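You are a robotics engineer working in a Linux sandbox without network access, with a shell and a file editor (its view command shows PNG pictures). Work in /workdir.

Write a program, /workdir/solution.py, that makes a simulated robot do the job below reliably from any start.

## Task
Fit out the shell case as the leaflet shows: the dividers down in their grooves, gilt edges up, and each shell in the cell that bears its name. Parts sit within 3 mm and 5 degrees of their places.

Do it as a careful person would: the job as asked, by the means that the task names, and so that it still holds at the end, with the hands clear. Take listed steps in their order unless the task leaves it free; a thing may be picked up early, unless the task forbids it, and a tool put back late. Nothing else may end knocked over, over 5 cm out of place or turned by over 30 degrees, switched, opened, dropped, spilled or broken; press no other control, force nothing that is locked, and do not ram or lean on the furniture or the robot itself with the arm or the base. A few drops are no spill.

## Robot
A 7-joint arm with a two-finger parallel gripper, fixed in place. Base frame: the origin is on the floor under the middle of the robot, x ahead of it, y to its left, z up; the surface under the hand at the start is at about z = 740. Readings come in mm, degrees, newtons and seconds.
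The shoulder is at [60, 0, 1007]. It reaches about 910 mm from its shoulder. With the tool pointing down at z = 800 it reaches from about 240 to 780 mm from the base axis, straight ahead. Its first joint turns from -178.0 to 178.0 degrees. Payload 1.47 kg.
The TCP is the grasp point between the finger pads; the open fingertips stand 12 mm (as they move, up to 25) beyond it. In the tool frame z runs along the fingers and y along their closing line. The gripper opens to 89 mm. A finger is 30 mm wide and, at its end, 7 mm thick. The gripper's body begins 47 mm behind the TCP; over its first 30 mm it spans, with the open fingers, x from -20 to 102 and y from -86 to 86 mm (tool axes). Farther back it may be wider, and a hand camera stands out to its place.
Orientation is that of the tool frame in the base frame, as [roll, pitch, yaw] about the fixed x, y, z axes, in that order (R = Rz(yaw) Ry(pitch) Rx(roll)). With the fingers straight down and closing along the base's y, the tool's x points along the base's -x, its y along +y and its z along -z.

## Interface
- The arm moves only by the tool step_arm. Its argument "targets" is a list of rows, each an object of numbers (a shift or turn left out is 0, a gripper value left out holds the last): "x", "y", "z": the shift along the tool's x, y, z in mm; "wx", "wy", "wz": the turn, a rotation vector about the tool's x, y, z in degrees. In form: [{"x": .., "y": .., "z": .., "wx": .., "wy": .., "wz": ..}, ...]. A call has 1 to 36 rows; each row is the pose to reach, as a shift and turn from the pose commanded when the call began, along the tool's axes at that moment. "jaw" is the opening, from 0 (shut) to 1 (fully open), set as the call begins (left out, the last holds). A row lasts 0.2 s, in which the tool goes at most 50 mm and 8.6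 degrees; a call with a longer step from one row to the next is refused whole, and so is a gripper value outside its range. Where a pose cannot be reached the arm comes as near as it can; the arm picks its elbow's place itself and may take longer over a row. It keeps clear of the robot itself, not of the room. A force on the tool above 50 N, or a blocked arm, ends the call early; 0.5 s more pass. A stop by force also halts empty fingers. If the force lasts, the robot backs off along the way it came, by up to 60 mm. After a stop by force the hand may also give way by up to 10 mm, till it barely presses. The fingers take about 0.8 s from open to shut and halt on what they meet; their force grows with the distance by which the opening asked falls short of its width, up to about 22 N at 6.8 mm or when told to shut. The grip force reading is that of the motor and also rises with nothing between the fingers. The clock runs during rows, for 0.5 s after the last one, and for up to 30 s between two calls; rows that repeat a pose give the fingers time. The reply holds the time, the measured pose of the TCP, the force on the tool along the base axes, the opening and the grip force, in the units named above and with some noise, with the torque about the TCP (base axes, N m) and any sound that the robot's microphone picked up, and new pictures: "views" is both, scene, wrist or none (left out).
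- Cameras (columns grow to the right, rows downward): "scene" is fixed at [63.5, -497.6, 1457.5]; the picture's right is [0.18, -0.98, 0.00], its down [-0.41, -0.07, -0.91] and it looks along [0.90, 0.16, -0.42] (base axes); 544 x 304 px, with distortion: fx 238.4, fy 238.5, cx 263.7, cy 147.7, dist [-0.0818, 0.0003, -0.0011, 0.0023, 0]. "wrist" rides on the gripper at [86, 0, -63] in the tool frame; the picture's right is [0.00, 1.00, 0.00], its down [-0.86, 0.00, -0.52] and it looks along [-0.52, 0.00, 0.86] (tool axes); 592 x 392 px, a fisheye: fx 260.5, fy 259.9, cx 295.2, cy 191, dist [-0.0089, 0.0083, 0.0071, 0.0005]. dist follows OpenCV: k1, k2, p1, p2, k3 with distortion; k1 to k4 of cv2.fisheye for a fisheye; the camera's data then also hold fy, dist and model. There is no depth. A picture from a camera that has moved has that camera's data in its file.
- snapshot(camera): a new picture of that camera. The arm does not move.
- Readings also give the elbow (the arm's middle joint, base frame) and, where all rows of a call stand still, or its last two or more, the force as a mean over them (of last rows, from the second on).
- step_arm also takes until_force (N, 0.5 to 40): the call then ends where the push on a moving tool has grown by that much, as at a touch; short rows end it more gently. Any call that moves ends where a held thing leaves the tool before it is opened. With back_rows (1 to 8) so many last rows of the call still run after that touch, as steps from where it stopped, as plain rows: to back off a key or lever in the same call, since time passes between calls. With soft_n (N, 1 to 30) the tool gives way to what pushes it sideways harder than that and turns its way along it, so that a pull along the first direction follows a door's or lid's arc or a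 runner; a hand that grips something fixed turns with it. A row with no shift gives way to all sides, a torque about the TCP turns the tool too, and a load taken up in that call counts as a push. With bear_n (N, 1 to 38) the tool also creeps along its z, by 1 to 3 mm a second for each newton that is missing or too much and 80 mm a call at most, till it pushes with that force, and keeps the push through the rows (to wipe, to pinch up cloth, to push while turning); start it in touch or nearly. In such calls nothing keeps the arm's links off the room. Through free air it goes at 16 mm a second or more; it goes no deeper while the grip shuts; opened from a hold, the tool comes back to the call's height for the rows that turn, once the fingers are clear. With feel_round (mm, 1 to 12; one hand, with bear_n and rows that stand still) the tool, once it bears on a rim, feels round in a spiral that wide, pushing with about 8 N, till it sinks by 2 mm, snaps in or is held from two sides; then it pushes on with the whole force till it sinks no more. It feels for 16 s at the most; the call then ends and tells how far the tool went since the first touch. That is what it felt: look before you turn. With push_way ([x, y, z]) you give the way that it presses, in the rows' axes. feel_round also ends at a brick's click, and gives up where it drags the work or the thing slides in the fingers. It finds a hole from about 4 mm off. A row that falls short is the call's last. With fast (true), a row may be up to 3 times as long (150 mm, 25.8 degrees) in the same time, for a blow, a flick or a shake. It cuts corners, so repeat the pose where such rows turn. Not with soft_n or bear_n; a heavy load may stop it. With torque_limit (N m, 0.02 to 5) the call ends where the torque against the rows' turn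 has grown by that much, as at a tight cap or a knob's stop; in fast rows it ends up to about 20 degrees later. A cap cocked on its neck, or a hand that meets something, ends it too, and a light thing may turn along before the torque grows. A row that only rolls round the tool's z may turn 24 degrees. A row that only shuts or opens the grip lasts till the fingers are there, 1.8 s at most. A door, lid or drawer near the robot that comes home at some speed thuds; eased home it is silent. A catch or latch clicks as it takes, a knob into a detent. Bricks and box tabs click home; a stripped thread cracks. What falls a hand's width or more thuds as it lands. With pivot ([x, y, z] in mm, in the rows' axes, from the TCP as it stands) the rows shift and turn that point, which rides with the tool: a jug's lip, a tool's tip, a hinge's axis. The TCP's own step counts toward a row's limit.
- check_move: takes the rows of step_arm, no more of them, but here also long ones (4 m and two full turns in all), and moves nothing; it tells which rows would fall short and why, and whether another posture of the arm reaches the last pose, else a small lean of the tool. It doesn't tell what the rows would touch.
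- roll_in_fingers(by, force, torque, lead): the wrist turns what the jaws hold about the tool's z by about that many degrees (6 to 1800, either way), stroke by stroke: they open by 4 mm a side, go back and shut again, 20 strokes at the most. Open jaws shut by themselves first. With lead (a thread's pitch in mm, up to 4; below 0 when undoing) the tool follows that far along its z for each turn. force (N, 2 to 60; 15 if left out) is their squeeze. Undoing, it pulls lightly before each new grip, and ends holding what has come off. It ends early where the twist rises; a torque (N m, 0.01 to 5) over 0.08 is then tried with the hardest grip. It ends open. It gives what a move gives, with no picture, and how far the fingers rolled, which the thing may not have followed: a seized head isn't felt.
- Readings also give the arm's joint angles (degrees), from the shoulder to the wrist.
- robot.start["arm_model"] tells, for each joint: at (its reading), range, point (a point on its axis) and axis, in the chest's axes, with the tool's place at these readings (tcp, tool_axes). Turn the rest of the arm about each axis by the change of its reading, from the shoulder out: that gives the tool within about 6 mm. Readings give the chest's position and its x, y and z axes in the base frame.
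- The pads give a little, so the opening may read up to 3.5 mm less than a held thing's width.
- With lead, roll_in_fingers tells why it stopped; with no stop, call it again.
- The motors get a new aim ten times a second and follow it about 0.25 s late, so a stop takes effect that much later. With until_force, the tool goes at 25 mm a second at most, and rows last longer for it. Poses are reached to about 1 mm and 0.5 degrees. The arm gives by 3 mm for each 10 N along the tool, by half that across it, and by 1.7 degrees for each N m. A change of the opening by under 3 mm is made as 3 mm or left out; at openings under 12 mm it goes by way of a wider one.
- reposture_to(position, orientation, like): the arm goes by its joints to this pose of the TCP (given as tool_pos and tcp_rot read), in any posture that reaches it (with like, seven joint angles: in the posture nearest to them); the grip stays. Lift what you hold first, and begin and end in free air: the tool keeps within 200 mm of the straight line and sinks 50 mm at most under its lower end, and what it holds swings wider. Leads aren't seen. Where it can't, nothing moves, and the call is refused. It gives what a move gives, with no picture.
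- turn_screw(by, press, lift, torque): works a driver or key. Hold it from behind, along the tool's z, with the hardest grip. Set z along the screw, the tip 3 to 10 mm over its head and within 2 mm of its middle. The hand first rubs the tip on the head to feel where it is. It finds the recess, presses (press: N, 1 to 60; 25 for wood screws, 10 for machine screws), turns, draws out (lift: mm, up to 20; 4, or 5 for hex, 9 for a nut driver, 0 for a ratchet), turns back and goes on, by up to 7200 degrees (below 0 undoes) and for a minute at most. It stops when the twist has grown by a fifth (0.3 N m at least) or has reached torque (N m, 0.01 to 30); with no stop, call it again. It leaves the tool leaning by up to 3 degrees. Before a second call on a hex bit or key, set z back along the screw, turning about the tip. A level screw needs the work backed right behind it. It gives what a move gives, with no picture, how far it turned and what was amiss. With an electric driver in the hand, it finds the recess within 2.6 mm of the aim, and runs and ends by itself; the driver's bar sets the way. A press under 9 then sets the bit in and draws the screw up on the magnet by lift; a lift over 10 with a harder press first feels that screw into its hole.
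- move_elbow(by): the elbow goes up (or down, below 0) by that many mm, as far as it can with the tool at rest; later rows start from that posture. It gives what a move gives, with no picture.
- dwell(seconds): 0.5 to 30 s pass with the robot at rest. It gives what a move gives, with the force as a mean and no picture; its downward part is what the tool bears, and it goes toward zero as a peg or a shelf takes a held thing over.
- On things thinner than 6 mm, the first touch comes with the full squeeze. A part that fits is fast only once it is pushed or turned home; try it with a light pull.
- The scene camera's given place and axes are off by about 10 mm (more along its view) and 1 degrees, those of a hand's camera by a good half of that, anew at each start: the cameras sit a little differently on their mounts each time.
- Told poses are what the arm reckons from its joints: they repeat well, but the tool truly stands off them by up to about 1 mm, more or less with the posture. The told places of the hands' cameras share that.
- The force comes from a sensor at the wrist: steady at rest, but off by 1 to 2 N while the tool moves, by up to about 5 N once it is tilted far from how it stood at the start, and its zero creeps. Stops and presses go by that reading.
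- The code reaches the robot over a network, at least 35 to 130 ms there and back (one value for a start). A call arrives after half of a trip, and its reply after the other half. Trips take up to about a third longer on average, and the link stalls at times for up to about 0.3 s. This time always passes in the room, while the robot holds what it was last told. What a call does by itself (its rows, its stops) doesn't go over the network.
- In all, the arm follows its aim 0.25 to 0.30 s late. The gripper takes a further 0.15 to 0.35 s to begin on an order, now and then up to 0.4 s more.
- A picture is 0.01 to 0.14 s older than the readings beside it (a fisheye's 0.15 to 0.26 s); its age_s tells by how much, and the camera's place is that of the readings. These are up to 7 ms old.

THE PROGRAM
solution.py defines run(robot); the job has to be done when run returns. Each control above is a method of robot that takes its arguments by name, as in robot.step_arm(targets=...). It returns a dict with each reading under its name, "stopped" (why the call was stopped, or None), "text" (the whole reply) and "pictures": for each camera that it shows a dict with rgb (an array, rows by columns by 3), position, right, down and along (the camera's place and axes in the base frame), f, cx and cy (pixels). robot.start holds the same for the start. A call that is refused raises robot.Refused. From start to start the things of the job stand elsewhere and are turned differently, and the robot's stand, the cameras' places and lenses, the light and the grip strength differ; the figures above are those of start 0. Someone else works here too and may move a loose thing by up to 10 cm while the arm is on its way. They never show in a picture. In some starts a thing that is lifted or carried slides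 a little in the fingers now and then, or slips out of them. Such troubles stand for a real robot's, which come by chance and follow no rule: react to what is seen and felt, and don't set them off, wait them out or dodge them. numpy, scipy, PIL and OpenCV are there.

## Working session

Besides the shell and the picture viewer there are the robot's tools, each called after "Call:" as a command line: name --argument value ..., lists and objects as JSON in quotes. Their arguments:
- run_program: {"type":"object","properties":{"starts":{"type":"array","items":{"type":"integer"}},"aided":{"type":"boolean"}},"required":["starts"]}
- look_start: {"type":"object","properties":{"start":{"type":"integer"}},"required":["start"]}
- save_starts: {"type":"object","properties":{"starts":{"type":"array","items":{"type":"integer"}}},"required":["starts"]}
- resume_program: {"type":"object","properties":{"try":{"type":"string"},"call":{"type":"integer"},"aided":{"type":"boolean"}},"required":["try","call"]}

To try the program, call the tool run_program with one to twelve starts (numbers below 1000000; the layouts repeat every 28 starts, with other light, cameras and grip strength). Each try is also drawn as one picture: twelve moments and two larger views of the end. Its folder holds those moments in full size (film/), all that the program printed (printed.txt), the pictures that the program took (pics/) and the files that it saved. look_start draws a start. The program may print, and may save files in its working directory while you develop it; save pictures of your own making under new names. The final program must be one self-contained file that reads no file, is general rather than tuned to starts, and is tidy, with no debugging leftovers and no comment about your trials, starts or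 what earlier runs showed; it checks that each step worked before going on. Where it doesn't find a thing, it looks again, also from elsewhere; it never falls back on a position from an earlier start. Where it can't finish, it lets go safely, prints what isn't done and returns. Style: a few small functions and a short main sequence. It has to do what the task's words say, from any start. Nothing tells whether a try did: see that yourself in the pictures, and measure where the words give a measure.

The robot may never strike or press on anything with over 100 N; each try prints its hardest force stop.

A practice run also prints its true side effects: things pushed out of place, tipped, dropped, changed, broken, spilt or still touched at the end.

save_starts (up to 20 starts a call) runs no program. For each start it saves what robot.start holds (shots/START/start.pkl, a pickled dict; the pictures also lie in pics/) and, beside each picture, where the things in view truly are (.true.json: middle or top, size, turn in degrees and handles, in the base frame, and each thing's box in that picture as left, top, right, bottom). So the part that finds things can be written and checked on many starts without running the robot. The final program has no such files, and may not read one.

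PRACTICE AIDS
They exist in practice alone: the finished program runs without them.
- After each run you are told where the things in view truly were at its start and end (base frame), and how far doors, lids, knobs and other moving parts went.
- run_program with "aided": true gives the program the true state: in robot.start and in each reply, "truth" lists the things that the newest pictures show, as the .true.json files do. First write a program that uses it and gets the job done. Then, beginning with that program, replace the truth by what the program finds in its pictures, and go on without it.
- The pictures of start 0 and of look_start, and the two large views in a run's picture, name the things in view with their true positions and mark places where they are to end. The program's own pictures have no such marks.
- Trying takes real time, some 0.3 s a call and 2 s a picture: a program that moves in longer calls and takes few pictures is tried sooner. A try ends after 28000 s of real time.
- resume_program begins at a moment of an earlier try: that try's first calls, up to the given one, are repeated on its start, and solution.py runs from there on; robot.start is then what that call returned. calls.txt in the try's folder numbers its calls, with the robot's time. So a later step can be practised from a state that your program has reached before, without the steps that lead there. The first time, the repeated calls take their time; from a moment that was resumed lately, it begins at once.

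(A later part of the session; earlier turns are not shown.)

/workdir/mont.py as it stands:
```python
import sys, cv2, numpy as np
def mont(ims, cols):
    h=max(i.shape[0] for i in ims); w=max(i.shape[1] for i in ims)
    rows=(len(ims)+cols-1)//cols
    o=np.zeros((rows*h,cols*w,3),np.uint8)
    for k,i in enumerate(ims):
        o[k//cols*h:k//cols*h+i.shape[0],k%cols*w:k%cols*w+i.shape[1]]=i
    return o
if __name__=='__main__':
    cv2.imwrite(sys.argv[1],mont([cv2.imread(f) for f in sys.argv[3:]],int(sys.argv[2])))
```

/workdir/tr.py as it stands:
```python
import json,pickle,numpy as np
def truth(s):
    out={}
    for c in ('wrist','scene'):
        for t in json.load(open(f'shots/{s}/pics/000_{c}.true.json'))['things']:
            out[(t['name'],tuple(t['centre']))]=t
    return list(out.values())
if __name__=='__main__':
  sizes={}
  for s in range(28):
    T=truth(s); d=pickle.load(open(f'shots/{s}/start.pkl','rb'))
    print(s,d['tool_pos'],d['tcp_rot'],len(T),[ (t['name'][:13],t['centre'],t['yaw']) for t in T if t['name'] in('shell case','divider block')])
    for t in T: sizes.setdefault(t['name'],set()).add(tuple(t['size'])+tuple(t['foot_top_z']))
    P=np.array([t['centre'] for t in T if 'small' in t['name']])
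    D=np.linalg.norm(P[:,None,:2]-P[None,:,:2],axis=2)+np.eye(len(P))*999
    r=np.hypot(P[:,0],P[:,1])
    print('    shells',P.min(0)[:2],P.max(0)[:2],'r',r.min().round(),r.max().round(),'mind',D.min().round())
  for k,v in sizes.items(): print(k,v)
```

View /workdir/view/m1.png

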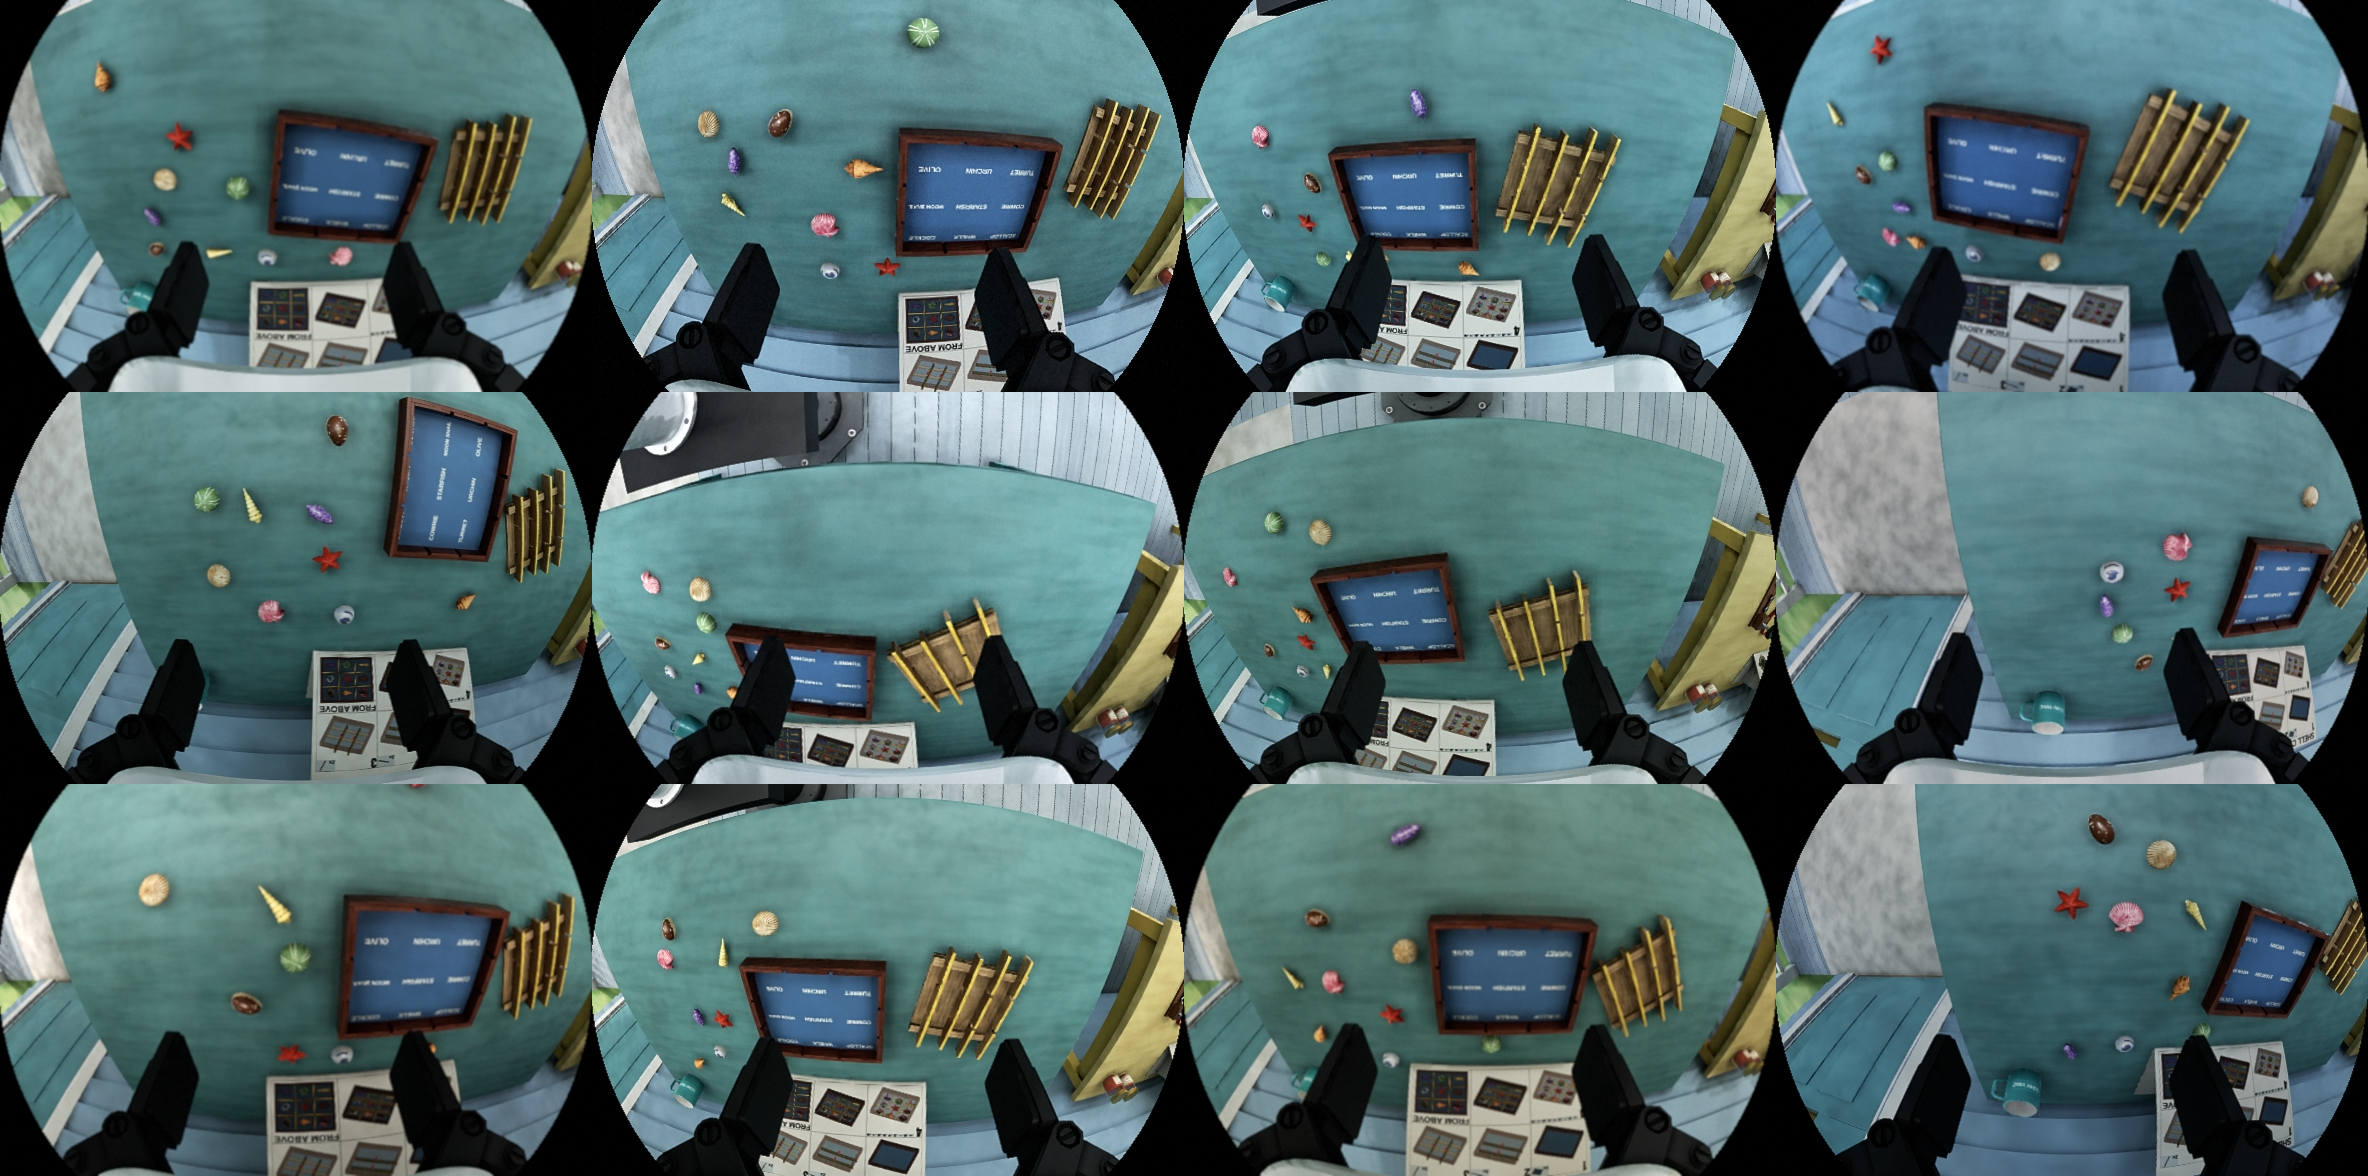

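View /workdir/view/m2.png

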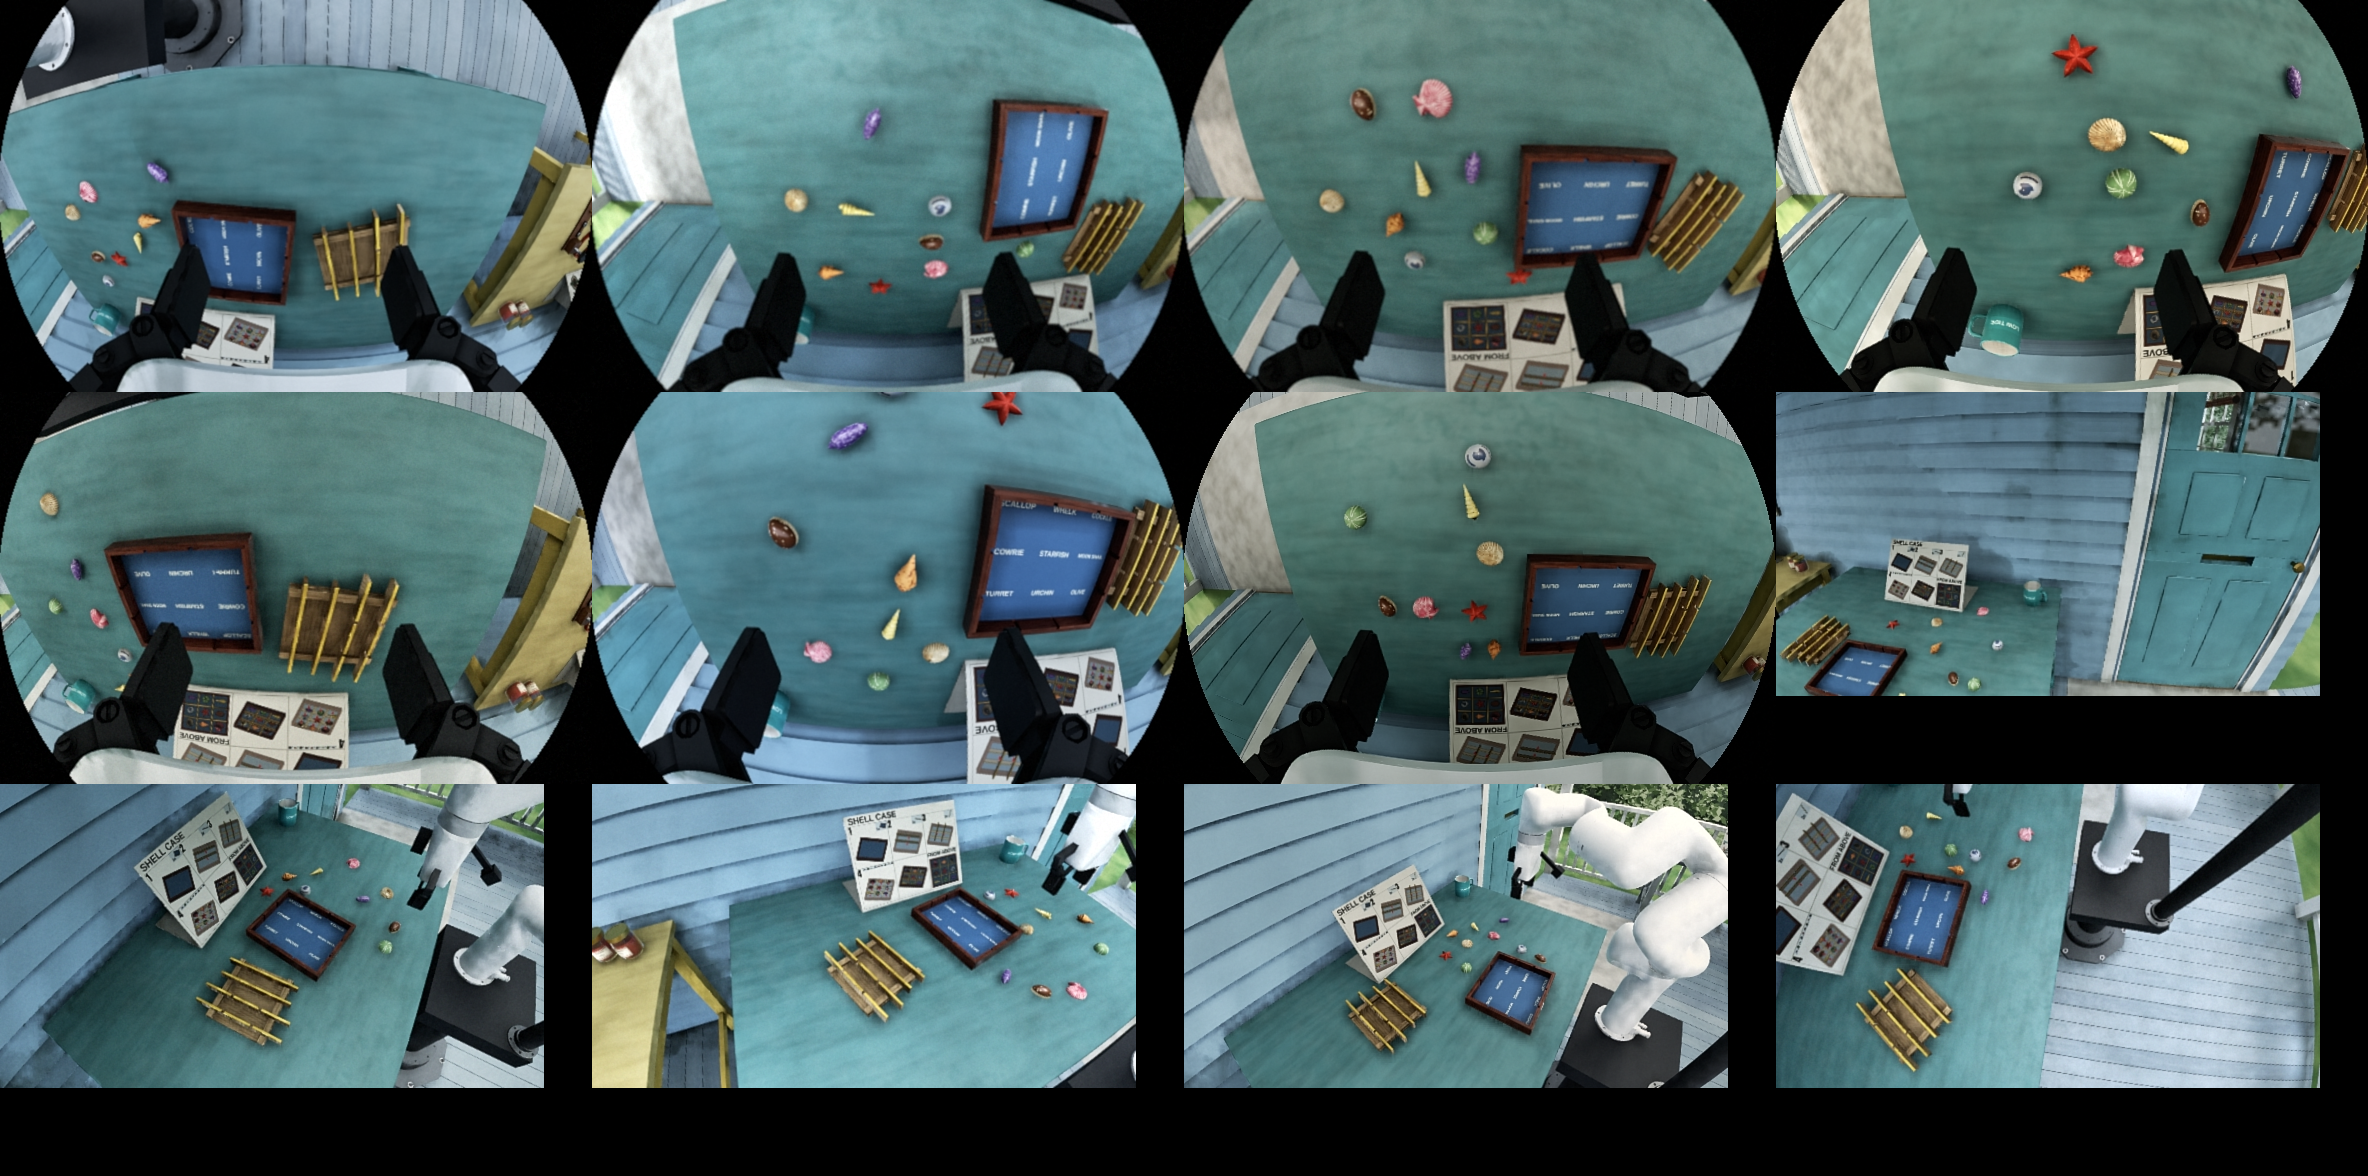

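```bash
cd /workdir; python3 - <<'E'
from tr import *
for s in range(28):
    T=truth(s)
    print(s,[(t['name'][-7:],t['centre'][:2],t['yaw']) for t in T if 'leaflet' in t['name'] or t['name'].endswith('divider') or 'mug' in t['name']], [(t['name'][6:12],t['centre'][:2],round(np.hypot(*t['centre'][:2]))) for t in T if 'small' in t['name'] and np.hypot(*t['centre'][:2])>775])
E
cat > solution.py <<'E'
import numpy as np, cv2, pickle
from scipy.spatial.transform import Rotation as Rot

def pose(r):
    return np.array(r['tool_pos'],float), Rot.from_euler('xyz', r['tcp_rot'], degrees=True).as_matrix()
def down(yaw=0, pitch=0):
    return Rot.from_euler('z',yaw,degrees=True).as_matrix()@Rot.from_euler('y',-pitch,degrees=True).as_matrix()@np.diag([-1.,1,-1])
class Arm:
    def __init__(s, robot):
        s.robot=robot; s.r=robot.start
    def go(s,p,R,**kw):
        p0,R0=pose(s.r)
        d=R0.T@(np.array(p,float)-p0); w=Rot.from_matrix(R0.T@R).as_rotvec(degrees=True)
        n=int(max(1,np.ceil(np.linalg.norm(d)/40),np.ceil(np.linalg.norm(w)/8)))
        rows=[dict(zip(('x','y','z','wx','wy','wz'),map(float,np.r_[d,w]*k/n))) for k in range(1,n+1)]
        s.r=s.robot.step_arm(targets=rows+rows[-1:]*2,**kw)
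        print(s.r['text'])
        return s.r
def run(robot):
    a=Arm(robot)
    print(robot.start.get('truth'))
    a.go([560,170,1080],down(0,25),views='wrist')
    a.go([700,170,1000],down(0,35),views='wrist')
    a.go([760,280,1000],down(0,35),views='wrist')
    a.go([760,170,1000],down(0,35),views='wrist')
    a.go([760,60,1000],down(0,35),views='wrist')
    a.go([760,60,900],down(0,35),views='wrist')
    a.go([760,170,900],down(0,35),views='wrist')
    a.go([760,280,900],down(0,35),views='wrist')
    a.go([500,204,950],down(0,-31),views='wrist')
    a.go([480,204,860],down(0,-31),views='wrist')
    a.go([447,204,830],down(0,0),views='wrist')
    a.go([520,486,900],down(0,0),views='wrist')
    a.go([560,486,860],down(0,-31),views='wrist')
    a.go([520,380,860],down(90,0),views='wrist')
    a.go([520,330,820],down(90,15),views='wrist')
    a.go([520,330,900],down(90,0),views='wrist',jaw=0)
    print({k:v for k,v in a.r.items() if k not in('pictures','truth')})
E
```

```text
0 [('divider', [521.0, 558.0], -1.0), ('divider', [520.0, 510.0], -1.0), ('divider', [520.0, 462.0], -1.0), ('divider', [519.0, 414.0], -1.0)] [('scallo', [843.0, -110.0], 850)]
1 [('divider', [578.0, 493.0], 4.0), ('divider', [582.0, 445.0], 4.0), ('divider', [586.0, 397.0], 4.0), ('divider', [589.0, 349.0], 4.0)] []
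2 [('divider', [548.0, 547.0], 18.0), ('divider', [562.0, 501.0], 18.0), ('divider', [577.0, 455.0], 18.0), ('divider', [592.0, 410.0], 18.0)] []
3 [('divider', [676.0, 465.0], -6.0), ('divider', [671.0, 418.0], -6.0), ('divider', [666.0, 370.0], -6.0), ('divider', [661.0, 322.0], -6.0)] []
4 [('divider', [602.0, 646.0], -32.0), ('divider', [577.0, 605.0], -32.0), ('divider', [552.0, 564.0], -32.0), ('divider', [527.0, 523.0], -32.0)] []
5 [('divider', [440.0, 593.0], -3.0), ('divider', [437.0, 545.0], -3.0), ('divider', [435.0, 498.0], -3.0), ('divider', [432.0, 450.0], -3.0), ('leaflet', [888.0, 267.0], -90.0)] []
6 [('divider', [503.0, 546.0], 8.0), ('divider', [509.0, 498.0], 8.0), ('divider', [516.0, 451.0], 8.0), ('divider', [523.0, 403.0], 8.0)] [('red st', [769.0, 229.0], 802)]
7 [('divider', [553.0, 331.0], 8.0), ('divider', [560.0, 283.0], 8.0), ('divider', [567.0, 236.0], 8.0), ('divider', [574.0, 188.0], 8.0)] [('scallo', [830.0, -319.0], 889), ('cockle', [795.0, -186.0], 816), ('moon s', [759.0, -388.0], 852), ('olive ', [772.0, -87.0], 777)]
8 [('divider', [460.0, 663.0], -4.0), ('divider', [456.0, 615.0], -4.0), ('divider', [453.0, 567.0], -4.0), ('divider', [449.0, 519.0], -4.0)] []
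9 [('divider', [505.0, 659.0], 4.0), ('divider', [508.0, 611.0], 4.0), ('divider', [511.0, 563.0], 4.0), ('divider', [515.0, 515.0], 4.0)] [('scallo', [728.0, 305.0], 789)]
10 [('divider', [474.0, 612.0], -6.0), ('divider', [469.0, 565.0], -6.0), ('divider', [464.0, 517.0], -6.0), ('divider', [458.0, 469.0], -6.0)] []
11 [('divider', [538.0, 483.0], -12.0), ('divider', [528.0, 436.0], -12.0), ('divider', [519.0, 389.0], -12.0), ('divider', [509.0, 342.0], -12.0)] [('whelk ', [744.0, 248.0], 784)]
12 [('divider', [509.0, 491.0], -19.0), ('divider', [494.0, 446.0], -19.0), ('divider', [478.0, 400.0], -19.0), ('divider', [463.0, 355.0], -19.0)] []
13 [('divider', [483.0, 593.0], 26.0), ('divider', [504.0, 550.0], 26.0), ('divider', [525.0, 507.0], 26.0), ('divider', [547.0, 464.0], 26.0)] [('whelk ', [702.0, 372.0], 794)]
14 [('divider', [474.0, 495.0], 28.0), ('divider', [496.0, 453.0], 28.0), ('divider', [519.0, 410.0], 28.0), ('divider', [541.0, 368.0], 28.0)] [('red st', [822.0, -128.0], 832)]
15 [('divider', [588.0, 369.0], 18.0), ('divider', [603.0, 323.0], 18.0), ('divider', [618.0, 278.0], 18.0), ('divider', [633.0, 232.0], 18.0)] [('cowrie', [721.0, -431.0], 840), ('moon s', [787.0, -332.0], 854), ('turret', [772.0, -237.0], 808), ('olive ', [800.0, -110.0], 808)]
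16 [('divider', [557.0, 509.0], -18.0), ('divider', [543.0, 464.0], -18.0), ('divider', [528.0, 418.0], -18.0), ('divider', [514.0, 372.0], -18.0)] [('whelk ', [810.0, -62.0], 812), ('cowrie', [806.0, -145.0], 819)]
17 [('divider', [505.0, 494.0], 26.0), ('divider', [526.0, 451.0], 26.0), ('divider', [547.0, 408.0], 26.0), ('divider', [568.0, 365.0], 26.0)] []
18 [('divider', [542.0, 615.0], -12.0), ('divider', [532.0, 568.0], -12.0), ('divider', [522.0, 521.0], -12.0), ('divider', [512.0, 475.0], -12.0)] [('whelk ', [765.0, -154.0], 780)]
19 [('divider', [524.0, 535.0], 33.0), ('divider', [550.0, 495.0], 33.0), ('divider', [577.0, 455.0], 33.0), ('divider', [603.0, 415.0], 33.0)] [('moon s', [787.0, -61.0], 789)]
20 [('divider', [526.0, 664.0], -19.0), ('divider', [510.0, 619.0], -19.0), ('divider', [494.0, 573.0], -19.0), ('divider', [479.0, 528.0], -19.0)] [('olive ', [788.0, -108.0], 795)]
21 [('divider', [529.0, 658.0], 13.0), ('divider', [540.0, 611.0], 13.0), ('divider', [551.0, 564.0], 13.0), ('divider', [562.0, 517.0], 13.0)] []
22 [('divider', [657.0, 387.0], -8.0), ('divider', [651.0, 339.0], -8.0), ('divider', [644.0, 292.0], -8.0), ('divider', [637.0, 244.0], -8.0)] [('whelk ', [719.0, -356.0], 802), ('red st', [776.0, -247.0], 814)]
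23 [('divider', [675.0, 483.0], -23.0), ('divider', [655.0, 439.0], -23.0), ('divider', [636.0, 395.0], -23.0), ('divider', [617.0, 350.0], -23.0)] [('red st', [778.0, 33.0], 779)]
24 [('divider', [554.0, 570.0], 3.0), ('divider', [556.0, 522.0], 3.0), ('divider', [559.0, 474.0], 3.0), ('divider', [561.0, 426.0], 3.0)] []
25 [('divider', [590.0, 538.0], -8.0), ('divider', [584.0, 490.0], -8.0), ('divider', [577.0, 443.0], -8.0), ('divider', [570.0, 395.0], -8.0)] [('cowrie', [836.0, 30.0], 837), ('turret', [850.0, -127.0], 859)]
26 [('divider', [531.0, 568.0], -3.0), ('divider', [529.0, 520.0], -3.0), ('divider', [526.0, 472.0], -3.0), ('divider', [524.0, 424.0], -3.0)] [('urchin', [807.0, -23.0], 807)]
27 [('divider', [670.0, 333.0], 2.0), ('divider', [672.0, 285.0], 2.0), ('divider', [673.0, 237.0], 2.0), ('divider', [675.0, 189.0], 2.0)] [('olive ', [755.0, -240.0], 792)]
```

Call:
run_program --starts '[0]' --aided true

```text
start 0: the program ran to its end; ended at 30 s after 16 calls; force stops 0; side effects: none; picture: runs/004_start0/film.png
truly, at the start (base frame, mm): shell case middle [447.0, 204.0, 757.0], turned 93.0 degrees; long divider middle [521.0, 558.0, 760.0], turned -1.0 degrees; long divider middle [520.0, 510.0, 760.0], turned -1.0 degrees; short divider middle [520.0, 462.0, 760.0], turned -1.0 degrees; short divider middle [519.0, 414.0, 760.0], turned -1.0 degrees; small scallop shell middle [843.0, -110.0, 747.0], turned -37.0 degrees; small whelk shell middle [611.0, -14.0, 753.0], turned 163.0 degrees; small cockle shell middle [741.0, 58.0, 750.0], turned 2.0 degrees; small cowrie shell middle [509.0, -132.0, 750.0], turned -141.0 degrees; small red starfish middle [691.0, 239.0, 747.0], turned -73.0 degrees; small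 moon snail shell middle [670.0, -237.0, 750.0], turned 87.0 degrees; small turret shell middle [395.0, -1.0, 749.0], turned 177.0 degrees; small urchin shell middle [503.0, -210.0, 751.0], turned -119.0 degrees; small olive shell middle [399.0, -79.0, 750.0], turned 17.0 degrees; divider block middle [520.0, 486.0, 747.0], turned -1.0 degrees
truly, at the end (base frame, mm): shell case middle [447.0, 204.0, 757.0], turned 93.0 degrees; long divider middle [521.0, 558.0, 760.0], turned -1.0 degrees; long divider middle [520.0, 510.0, 760.0], turned -1.0 degrees; short divider middle [520.0, 462.0, 760.0], turned -1.0 degrees; short divider middle [519.0, 414.0, 760.0], turned -1.0 degrees; small scallop shell middle [843.0, -110.0, 747.0], turned -37.0 degrees; small whelk shell middle [611.0, -14.0, 753.0], turned 163.0 degrees; small cockle shell middle [741.0, 58.0, 750.0], turned 2.0 degrees; small cowrie shell middle [509.0, -132.0, 750.0], turned -141.0 degrees; small red starfish middle [691.0, 239.0, 747.0], turned -73.0 degrees; small moon snail shell middle [670.0, -237.0, 750.0], turned 87.0 degrees; small turret shell middle [395.0, -1.0, 749.0], turned 177.0 degrees; small urchin shell middle [503.0, -210.0, 751.0], turned -119.0 degrees; small olive shell middle [399.0, -79.0, 750.0], turned 17.0 degrees; divider block middle [520.0, 486.0, 747.0], turned -1.0 degrees; shell case leaflet middle [923.0, 188.0, 873.0], turned -91.0 degrees
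nt 7 at its end (1 is at the shoulder); short by 4.0 mm and 4.0 degrees)
joints allow a turn about the tool's z of: [350.0, 0.0]
chest position: [-0.1, -0.0, 1007.0]
chest axes: [[1.0, -0.0003, 0.0], [0.0003, 1.0, -0.0001], [0.0, 0.0001, 1.0]]
t: 28.6
tool_pos: [523.2, 399.9, 863.6]
tcp_rot: [178.9, -1.5, -108.4]
force: [0.0, -0.4, 0.1]
ft_torque: [0.05, -0.01, 0.0]
finger_gap: 88.8
grip_force: 0.1
joint angles: [-4.6, 88.4, 104.3, 80.4, -89.6, 105.7, -175.3]
elbow: [356.2, 27.0, 1028.0]
out of reach, approached as far as the arm can: row 1 (row 1: joint 7 at its end (1 is at the shoulder); short by 18.0 mm and 6.0 degrees)
joints allow a turn about the tool's z of: [350.0, 0.0]
chest position: [-0.1, -0.0, 1007.0]
chest axes: [[1.0, 0.0, 0.0], [0.0, 1.0, 0.0], [0.0, 0.0, 1.0]]
t: 30.1
tool_pos: [522.7, 399.5, 863.8]
tcp_rot: [178.7, -1.1, -108.4]
force: [0.0, -0.4, 0.1]
ft_torque: [0.06, 0.0, 0.0]
finger_gap: 0.0
grip_force: 15.2
joint angles: [-5.0, 88.6, 104.4, 80.8, -89.5, 105.5, -175.3]
elbow: [355.8, 25.0, 1027.1]
out of reach, approached as far as the arm can: row 1 (row 1: joint 7 at its end (1 is at the shoulder); short by 26.0 mm and 6.0 degrees)
joints allow a turn about the tool's z of: [350.0, 0.0]
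chest position: [-0.1, -0.0, 1007.0]
chest axes: [[1.0, 0.0, 0.0], [0.0, 1.0, 0.0], [0.0, 0.0, 1.0]]
{'stopped': None, 'text': "t: 30.1\ntool_pos: [522.7, 399.5, 863.8]\ntcp_rot: [178.7, -1.1, -108.4]\nforce: [0.0, -0.4, 0.1]\nft_torque: [0.06, 0.0, 0.0]\nfinger_gap: 0.0\ngrip_force: 15.2\njoint angles: [-5.0, 88.6, 104.4, 80.8, -89.5, 105.5, -175.3]\nelbow: [355.8, 25.0, 1027.1]\nout of reach, approached as far as the arm can: row 1 (row 1: joint 7 at its end (1 is at the shoulder); short by 26.0 mm and 6.0 degrees)\njoints allow a turn about the tool's z of: [350.0, 0.0]\nchest position: [-0.1, -0.0, 1007.0]\nchest axes: [[1.0, 0.0, 0.0], [0.0, 1.0, 0.0], [0.0, 0.0, 1.0]]", 't': 30.1, 'tool_pos': [522.7, 399.5, 863.8], 'tcp_rot': [178.7, -1.1, -108.4], 'force': [0.0, -0.4, 0.1], 'ft_torque': [0.06, 0.0, 0.0], 'finger_gap': 0.0, 'grip_force': 15.2, 'joint angles': [-5.0, 88.6, 104.4, 80.8, -89.5, 105.5, -175.3], 'elbow': [355.8, 25.0, 1027.1], 'out of reach, approached as far as the arm can': 'row 1 (row 1: joint 7 at its end (1 is at the shoulder); short by 26.0 mm and 6.0 degrees)', "joints allow a turn about the tool's z of": [350.0, 0.0], 'chest position': [-0.1, -0.0, 1007.0], 'chest axes': [[1.0, 0.0, 0.0], [0.0, 1.0, 0.0], [0.0, 0.0, 1.0]]}
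```

```bash
cd /workdir; ls runs/004_start0 runs/004_start0/pics; cat runs/004_start0/calls.txt | cut -c1-200; grep -E "tool_pos|tcp_rot|joint angles|out of" runs/004_start0/printed.txt | cut -c1-200 | head -60; head -c 600 runs/004_start0/printed.txt
```

```text
runs/004_start0:
calls.txt
film
film.png
pics
printed.txt
solution.py

runs/004_start0/pics:
000_scene.json
000_scene.png
000_wrist.json
000_wrist.png
001_wrist.json
001_wrist.png
002_wrist.json
002_wrist.png
003_wrist.json
003_wrist.png
005_wrist.json
005_wrist.png
006_wrist.json
006_wrist.png
007_wrist.json
007_wrist.png
008_wrist.json
008_wrist.png
010_wrist.json
010_wrist.png
011_wrist.json
011_wrist.png
012_wrist.json
012_wrist.png
014_wrist.json
014_wrist.png
015_wrist.json
015_wrist.png
016_wrist.json
016_wrist.png
018_wrist.json
018_wrist.png
019_wrist.json
019_wrist.png
020_wrist.json
020_wrist.png
1 2.4 s step_arm
2 4.3 s step_arm
3 6.1 s step_arm
4 7.7 s step_arm
5 9.3 s step_arm
6 10.9 s step_arm
7 12.4 s step_arm
8 14.0 s step_arm
9 16.8 s step_arm
10 18.4 s step_arm
11 20.1 s step_arm
12 22.7 s step_arm
13 24.5 s step_arm
14 27.1 s step_arm
15 28.6 s step_arm
16 30.1 s step_arm
tool_pos: [559.6, 169.7, 1080.2]
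tcp_rot: [179.8, 24.9, 179.9]
joint angles: [34.0, -8.3, -11.4, 115.5, -14.0, 50.1, -150.7]
tool_pos: [699.9, 169.6, 999.7]
tcp_rot: [-179.6, 35.2, -179.8]
joint angles: [28.9, 16.2, -13.7, 105.6, -14.3, 25.6, -152.1]
tool_pos: [760.1, 280.3, 1000.3]
tcp_rot: [179.8, 35.0, 179.8]
joint angles: [33.6, 35.9, -12.8, 75.6, -10.9, 37.6, -147.7]
tool_pos: [760.1, 170.7, 1000.4]
tcp_rot: [-179.9, 35.1, -179.8]
joint angles: [23.4, 27.2, -10.0, 89.5, -8.9, 30.1, -157.9]
tool_pos: [760.0, 59.8, 999.8]
tcp_rot: [-179.9, 35.0, -179.8]
joint angles: [12.4, 22.9, -8.1, 96.2, -0.6, 26.1, -173.7]
tool_pos: [760.1, 59.5, 899.7]
tcp_rot: [179.8, 34.7, 179.8]
joint angles: [1.2, 30.7, 3.5, 101.2, -15.9, 13.9, -161.9]
tool_pos: [760.2, 170.1, 899.7]
tcp_rot: [-179.9, 35.3, -180.0]
joint angles: [16.5, 34.0, -3.1, 95.2, -22.5, 17.9, -146.0]
tool_pos: [759.7, 280.1, 900.6]
tcp_rot: [-179.9, 34.8, -179.9]
joint angles: [28.0, 41.3, -5.7, 81.9, -22.9, 26.8, -137.6]
tool_pos: [499.6, 204.2, 950.5]
tcp_rot: [179.7, -31.1, -180.0]
joint angles: [12.7, 29.1, 9.2, 80.5, 7.0, 99.7, -158.7]
tool_pos: [480.6, 203.8, 859.4]
tcp_rot: [-179.7, -30.9, 179.8]
joint angles: [12.7, 30.0, 9.7, 94.5, 6.3, 84.8, -159.7]
tool_pos: [447.1, 203.8, 830.0]
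tcp_rot: [180.0, 0.0, -179.8]
joint angles: [17.0, 6.4, 10.8, 134.4, -1.9, 39.3, -151.0]
tool_pos: [520.3, 486.1, 900.3]
tcp_rot: [180.0, 0.0, -179.9]
joint angles: [38.6, 45.4, 13.6, 63.0, -10.1, 72.7, -128.9]
tool_pos: [532.8, 485.4, 887.0]
tcp_rot: [179.9, -10.2, 179.9]
joint angles: [38.8, 63.5, 15.0, 32.2, -5.9, 92.1, -133.4]
out of reach, approached as far as the arm can: row 2 (row 2: the arm is stretched; short by 10.0 mm and 5.0 degrees)
tool_pos: [522.6, 401.5, 865.3]
tcp_rot: [178.4, -1.6, -108.8]
joint angles: [-4.9, 84.2, 99.8, 79.6, -84.3, 102.1, -175.3]
out of reach, approached as far as the arm can: row 10 (row 10: joint 7 at its end (1 is at the shoulder); short by 4.0 mm and 4.0 degrees)
tool_pos: [523.2, 399.9, 863.6]
tcp_rot: [178.9, -1.5, -108.4]
joint angles: [-4.6, 88.4, 104.3, 80.4, -89.6, 105.7, -175.3]
out of reach, approached as far as the arm can: row 1 (row 1: joint 7 at its end (1 is at the shoulder); short by 18.0 mm and 6.0 degrees)
tool_pos: [522.7, 399.5, 863.8]
tcp_rot: [178.7, -1.1, -108.4]
joint angles: [-5.0, 88.6, 104.4, 80.8, -89.5, 105.5, -175.3]
out of reach, approached as far as the arm can: row 1 (row 1: joint 7 at its end (1 is at the shoulder); short by 26.0 mm and 6.0 degrees)
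{'stopped': None, 'text': "t: 30.1\ntool_pos: [522.7, 399.5, 863.8]\ntcp_rot: [178.7, -1.1, -108.4]\nforce: [0.0, -0.4, 0.1]\nft_torque: [0.06, 0.0, 0.0]\nfinger_gap: 0.0\ngrip_force: 15.2\njoint angl
[{'name': 'shell case', 'centre': [447.0, 204.0, 757.0], 'size': [260.0, 224.0, 34.0], 'yaw': 93.0, 'tilt': 0, 'foot_top_z': [740.0, 774.0]}, {'name': 'long divider', 'centre': [521.0, 558.0, 760.0], 'size': [245.0, 6.0, 28.0], 'yaw': -1.0, 'tilt': 0, 'foot_top_z': [746.0, 774.0]}, {'name': 'long divider', 'centre': [520.0, 510.0, 760.0], 'size': [245.0, 6.0, 28.0], 'yaw': -1.0, 'tilt': 0, 'foot_top_z': [746.0, 774.0]}, {'name': 'short divider', 'centre': [520.0, 462.0, 760.0], 'size': [209.0, 6.0, 28.0], 'yaw': -1.0, 'tilt': 0, 'foot_top_z': [746.0, 774.0]}, {'name': 'short divider', 'centre'
```

```bash
cd /workdir; python3 - <<'E'
import cv2
from mont import mont
P='runs/004_start0/pics/%03d_wrist.png'
ims=[cv2.resize(cv2.rotate(cv2.imread(P%k),cv2.ROTATE_180),None,fx=1.6,fy=1.6,interpolation=cv2.INTER_CUBIC) for k in (3,5,6,7,8,10)]
cv2.imwrite('view/a.png',mont(ims,2))
ims=[cv2.resize(cv2.imread(P%k),None,fx=1.6,fy=1.6,interpolation=cv2.INTER_CUBIC) for k in (12,14,15,16,18,20)]
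cv2.imwrite('view/b.png',mont(ims,2))
E
```

```text
(no output)
```

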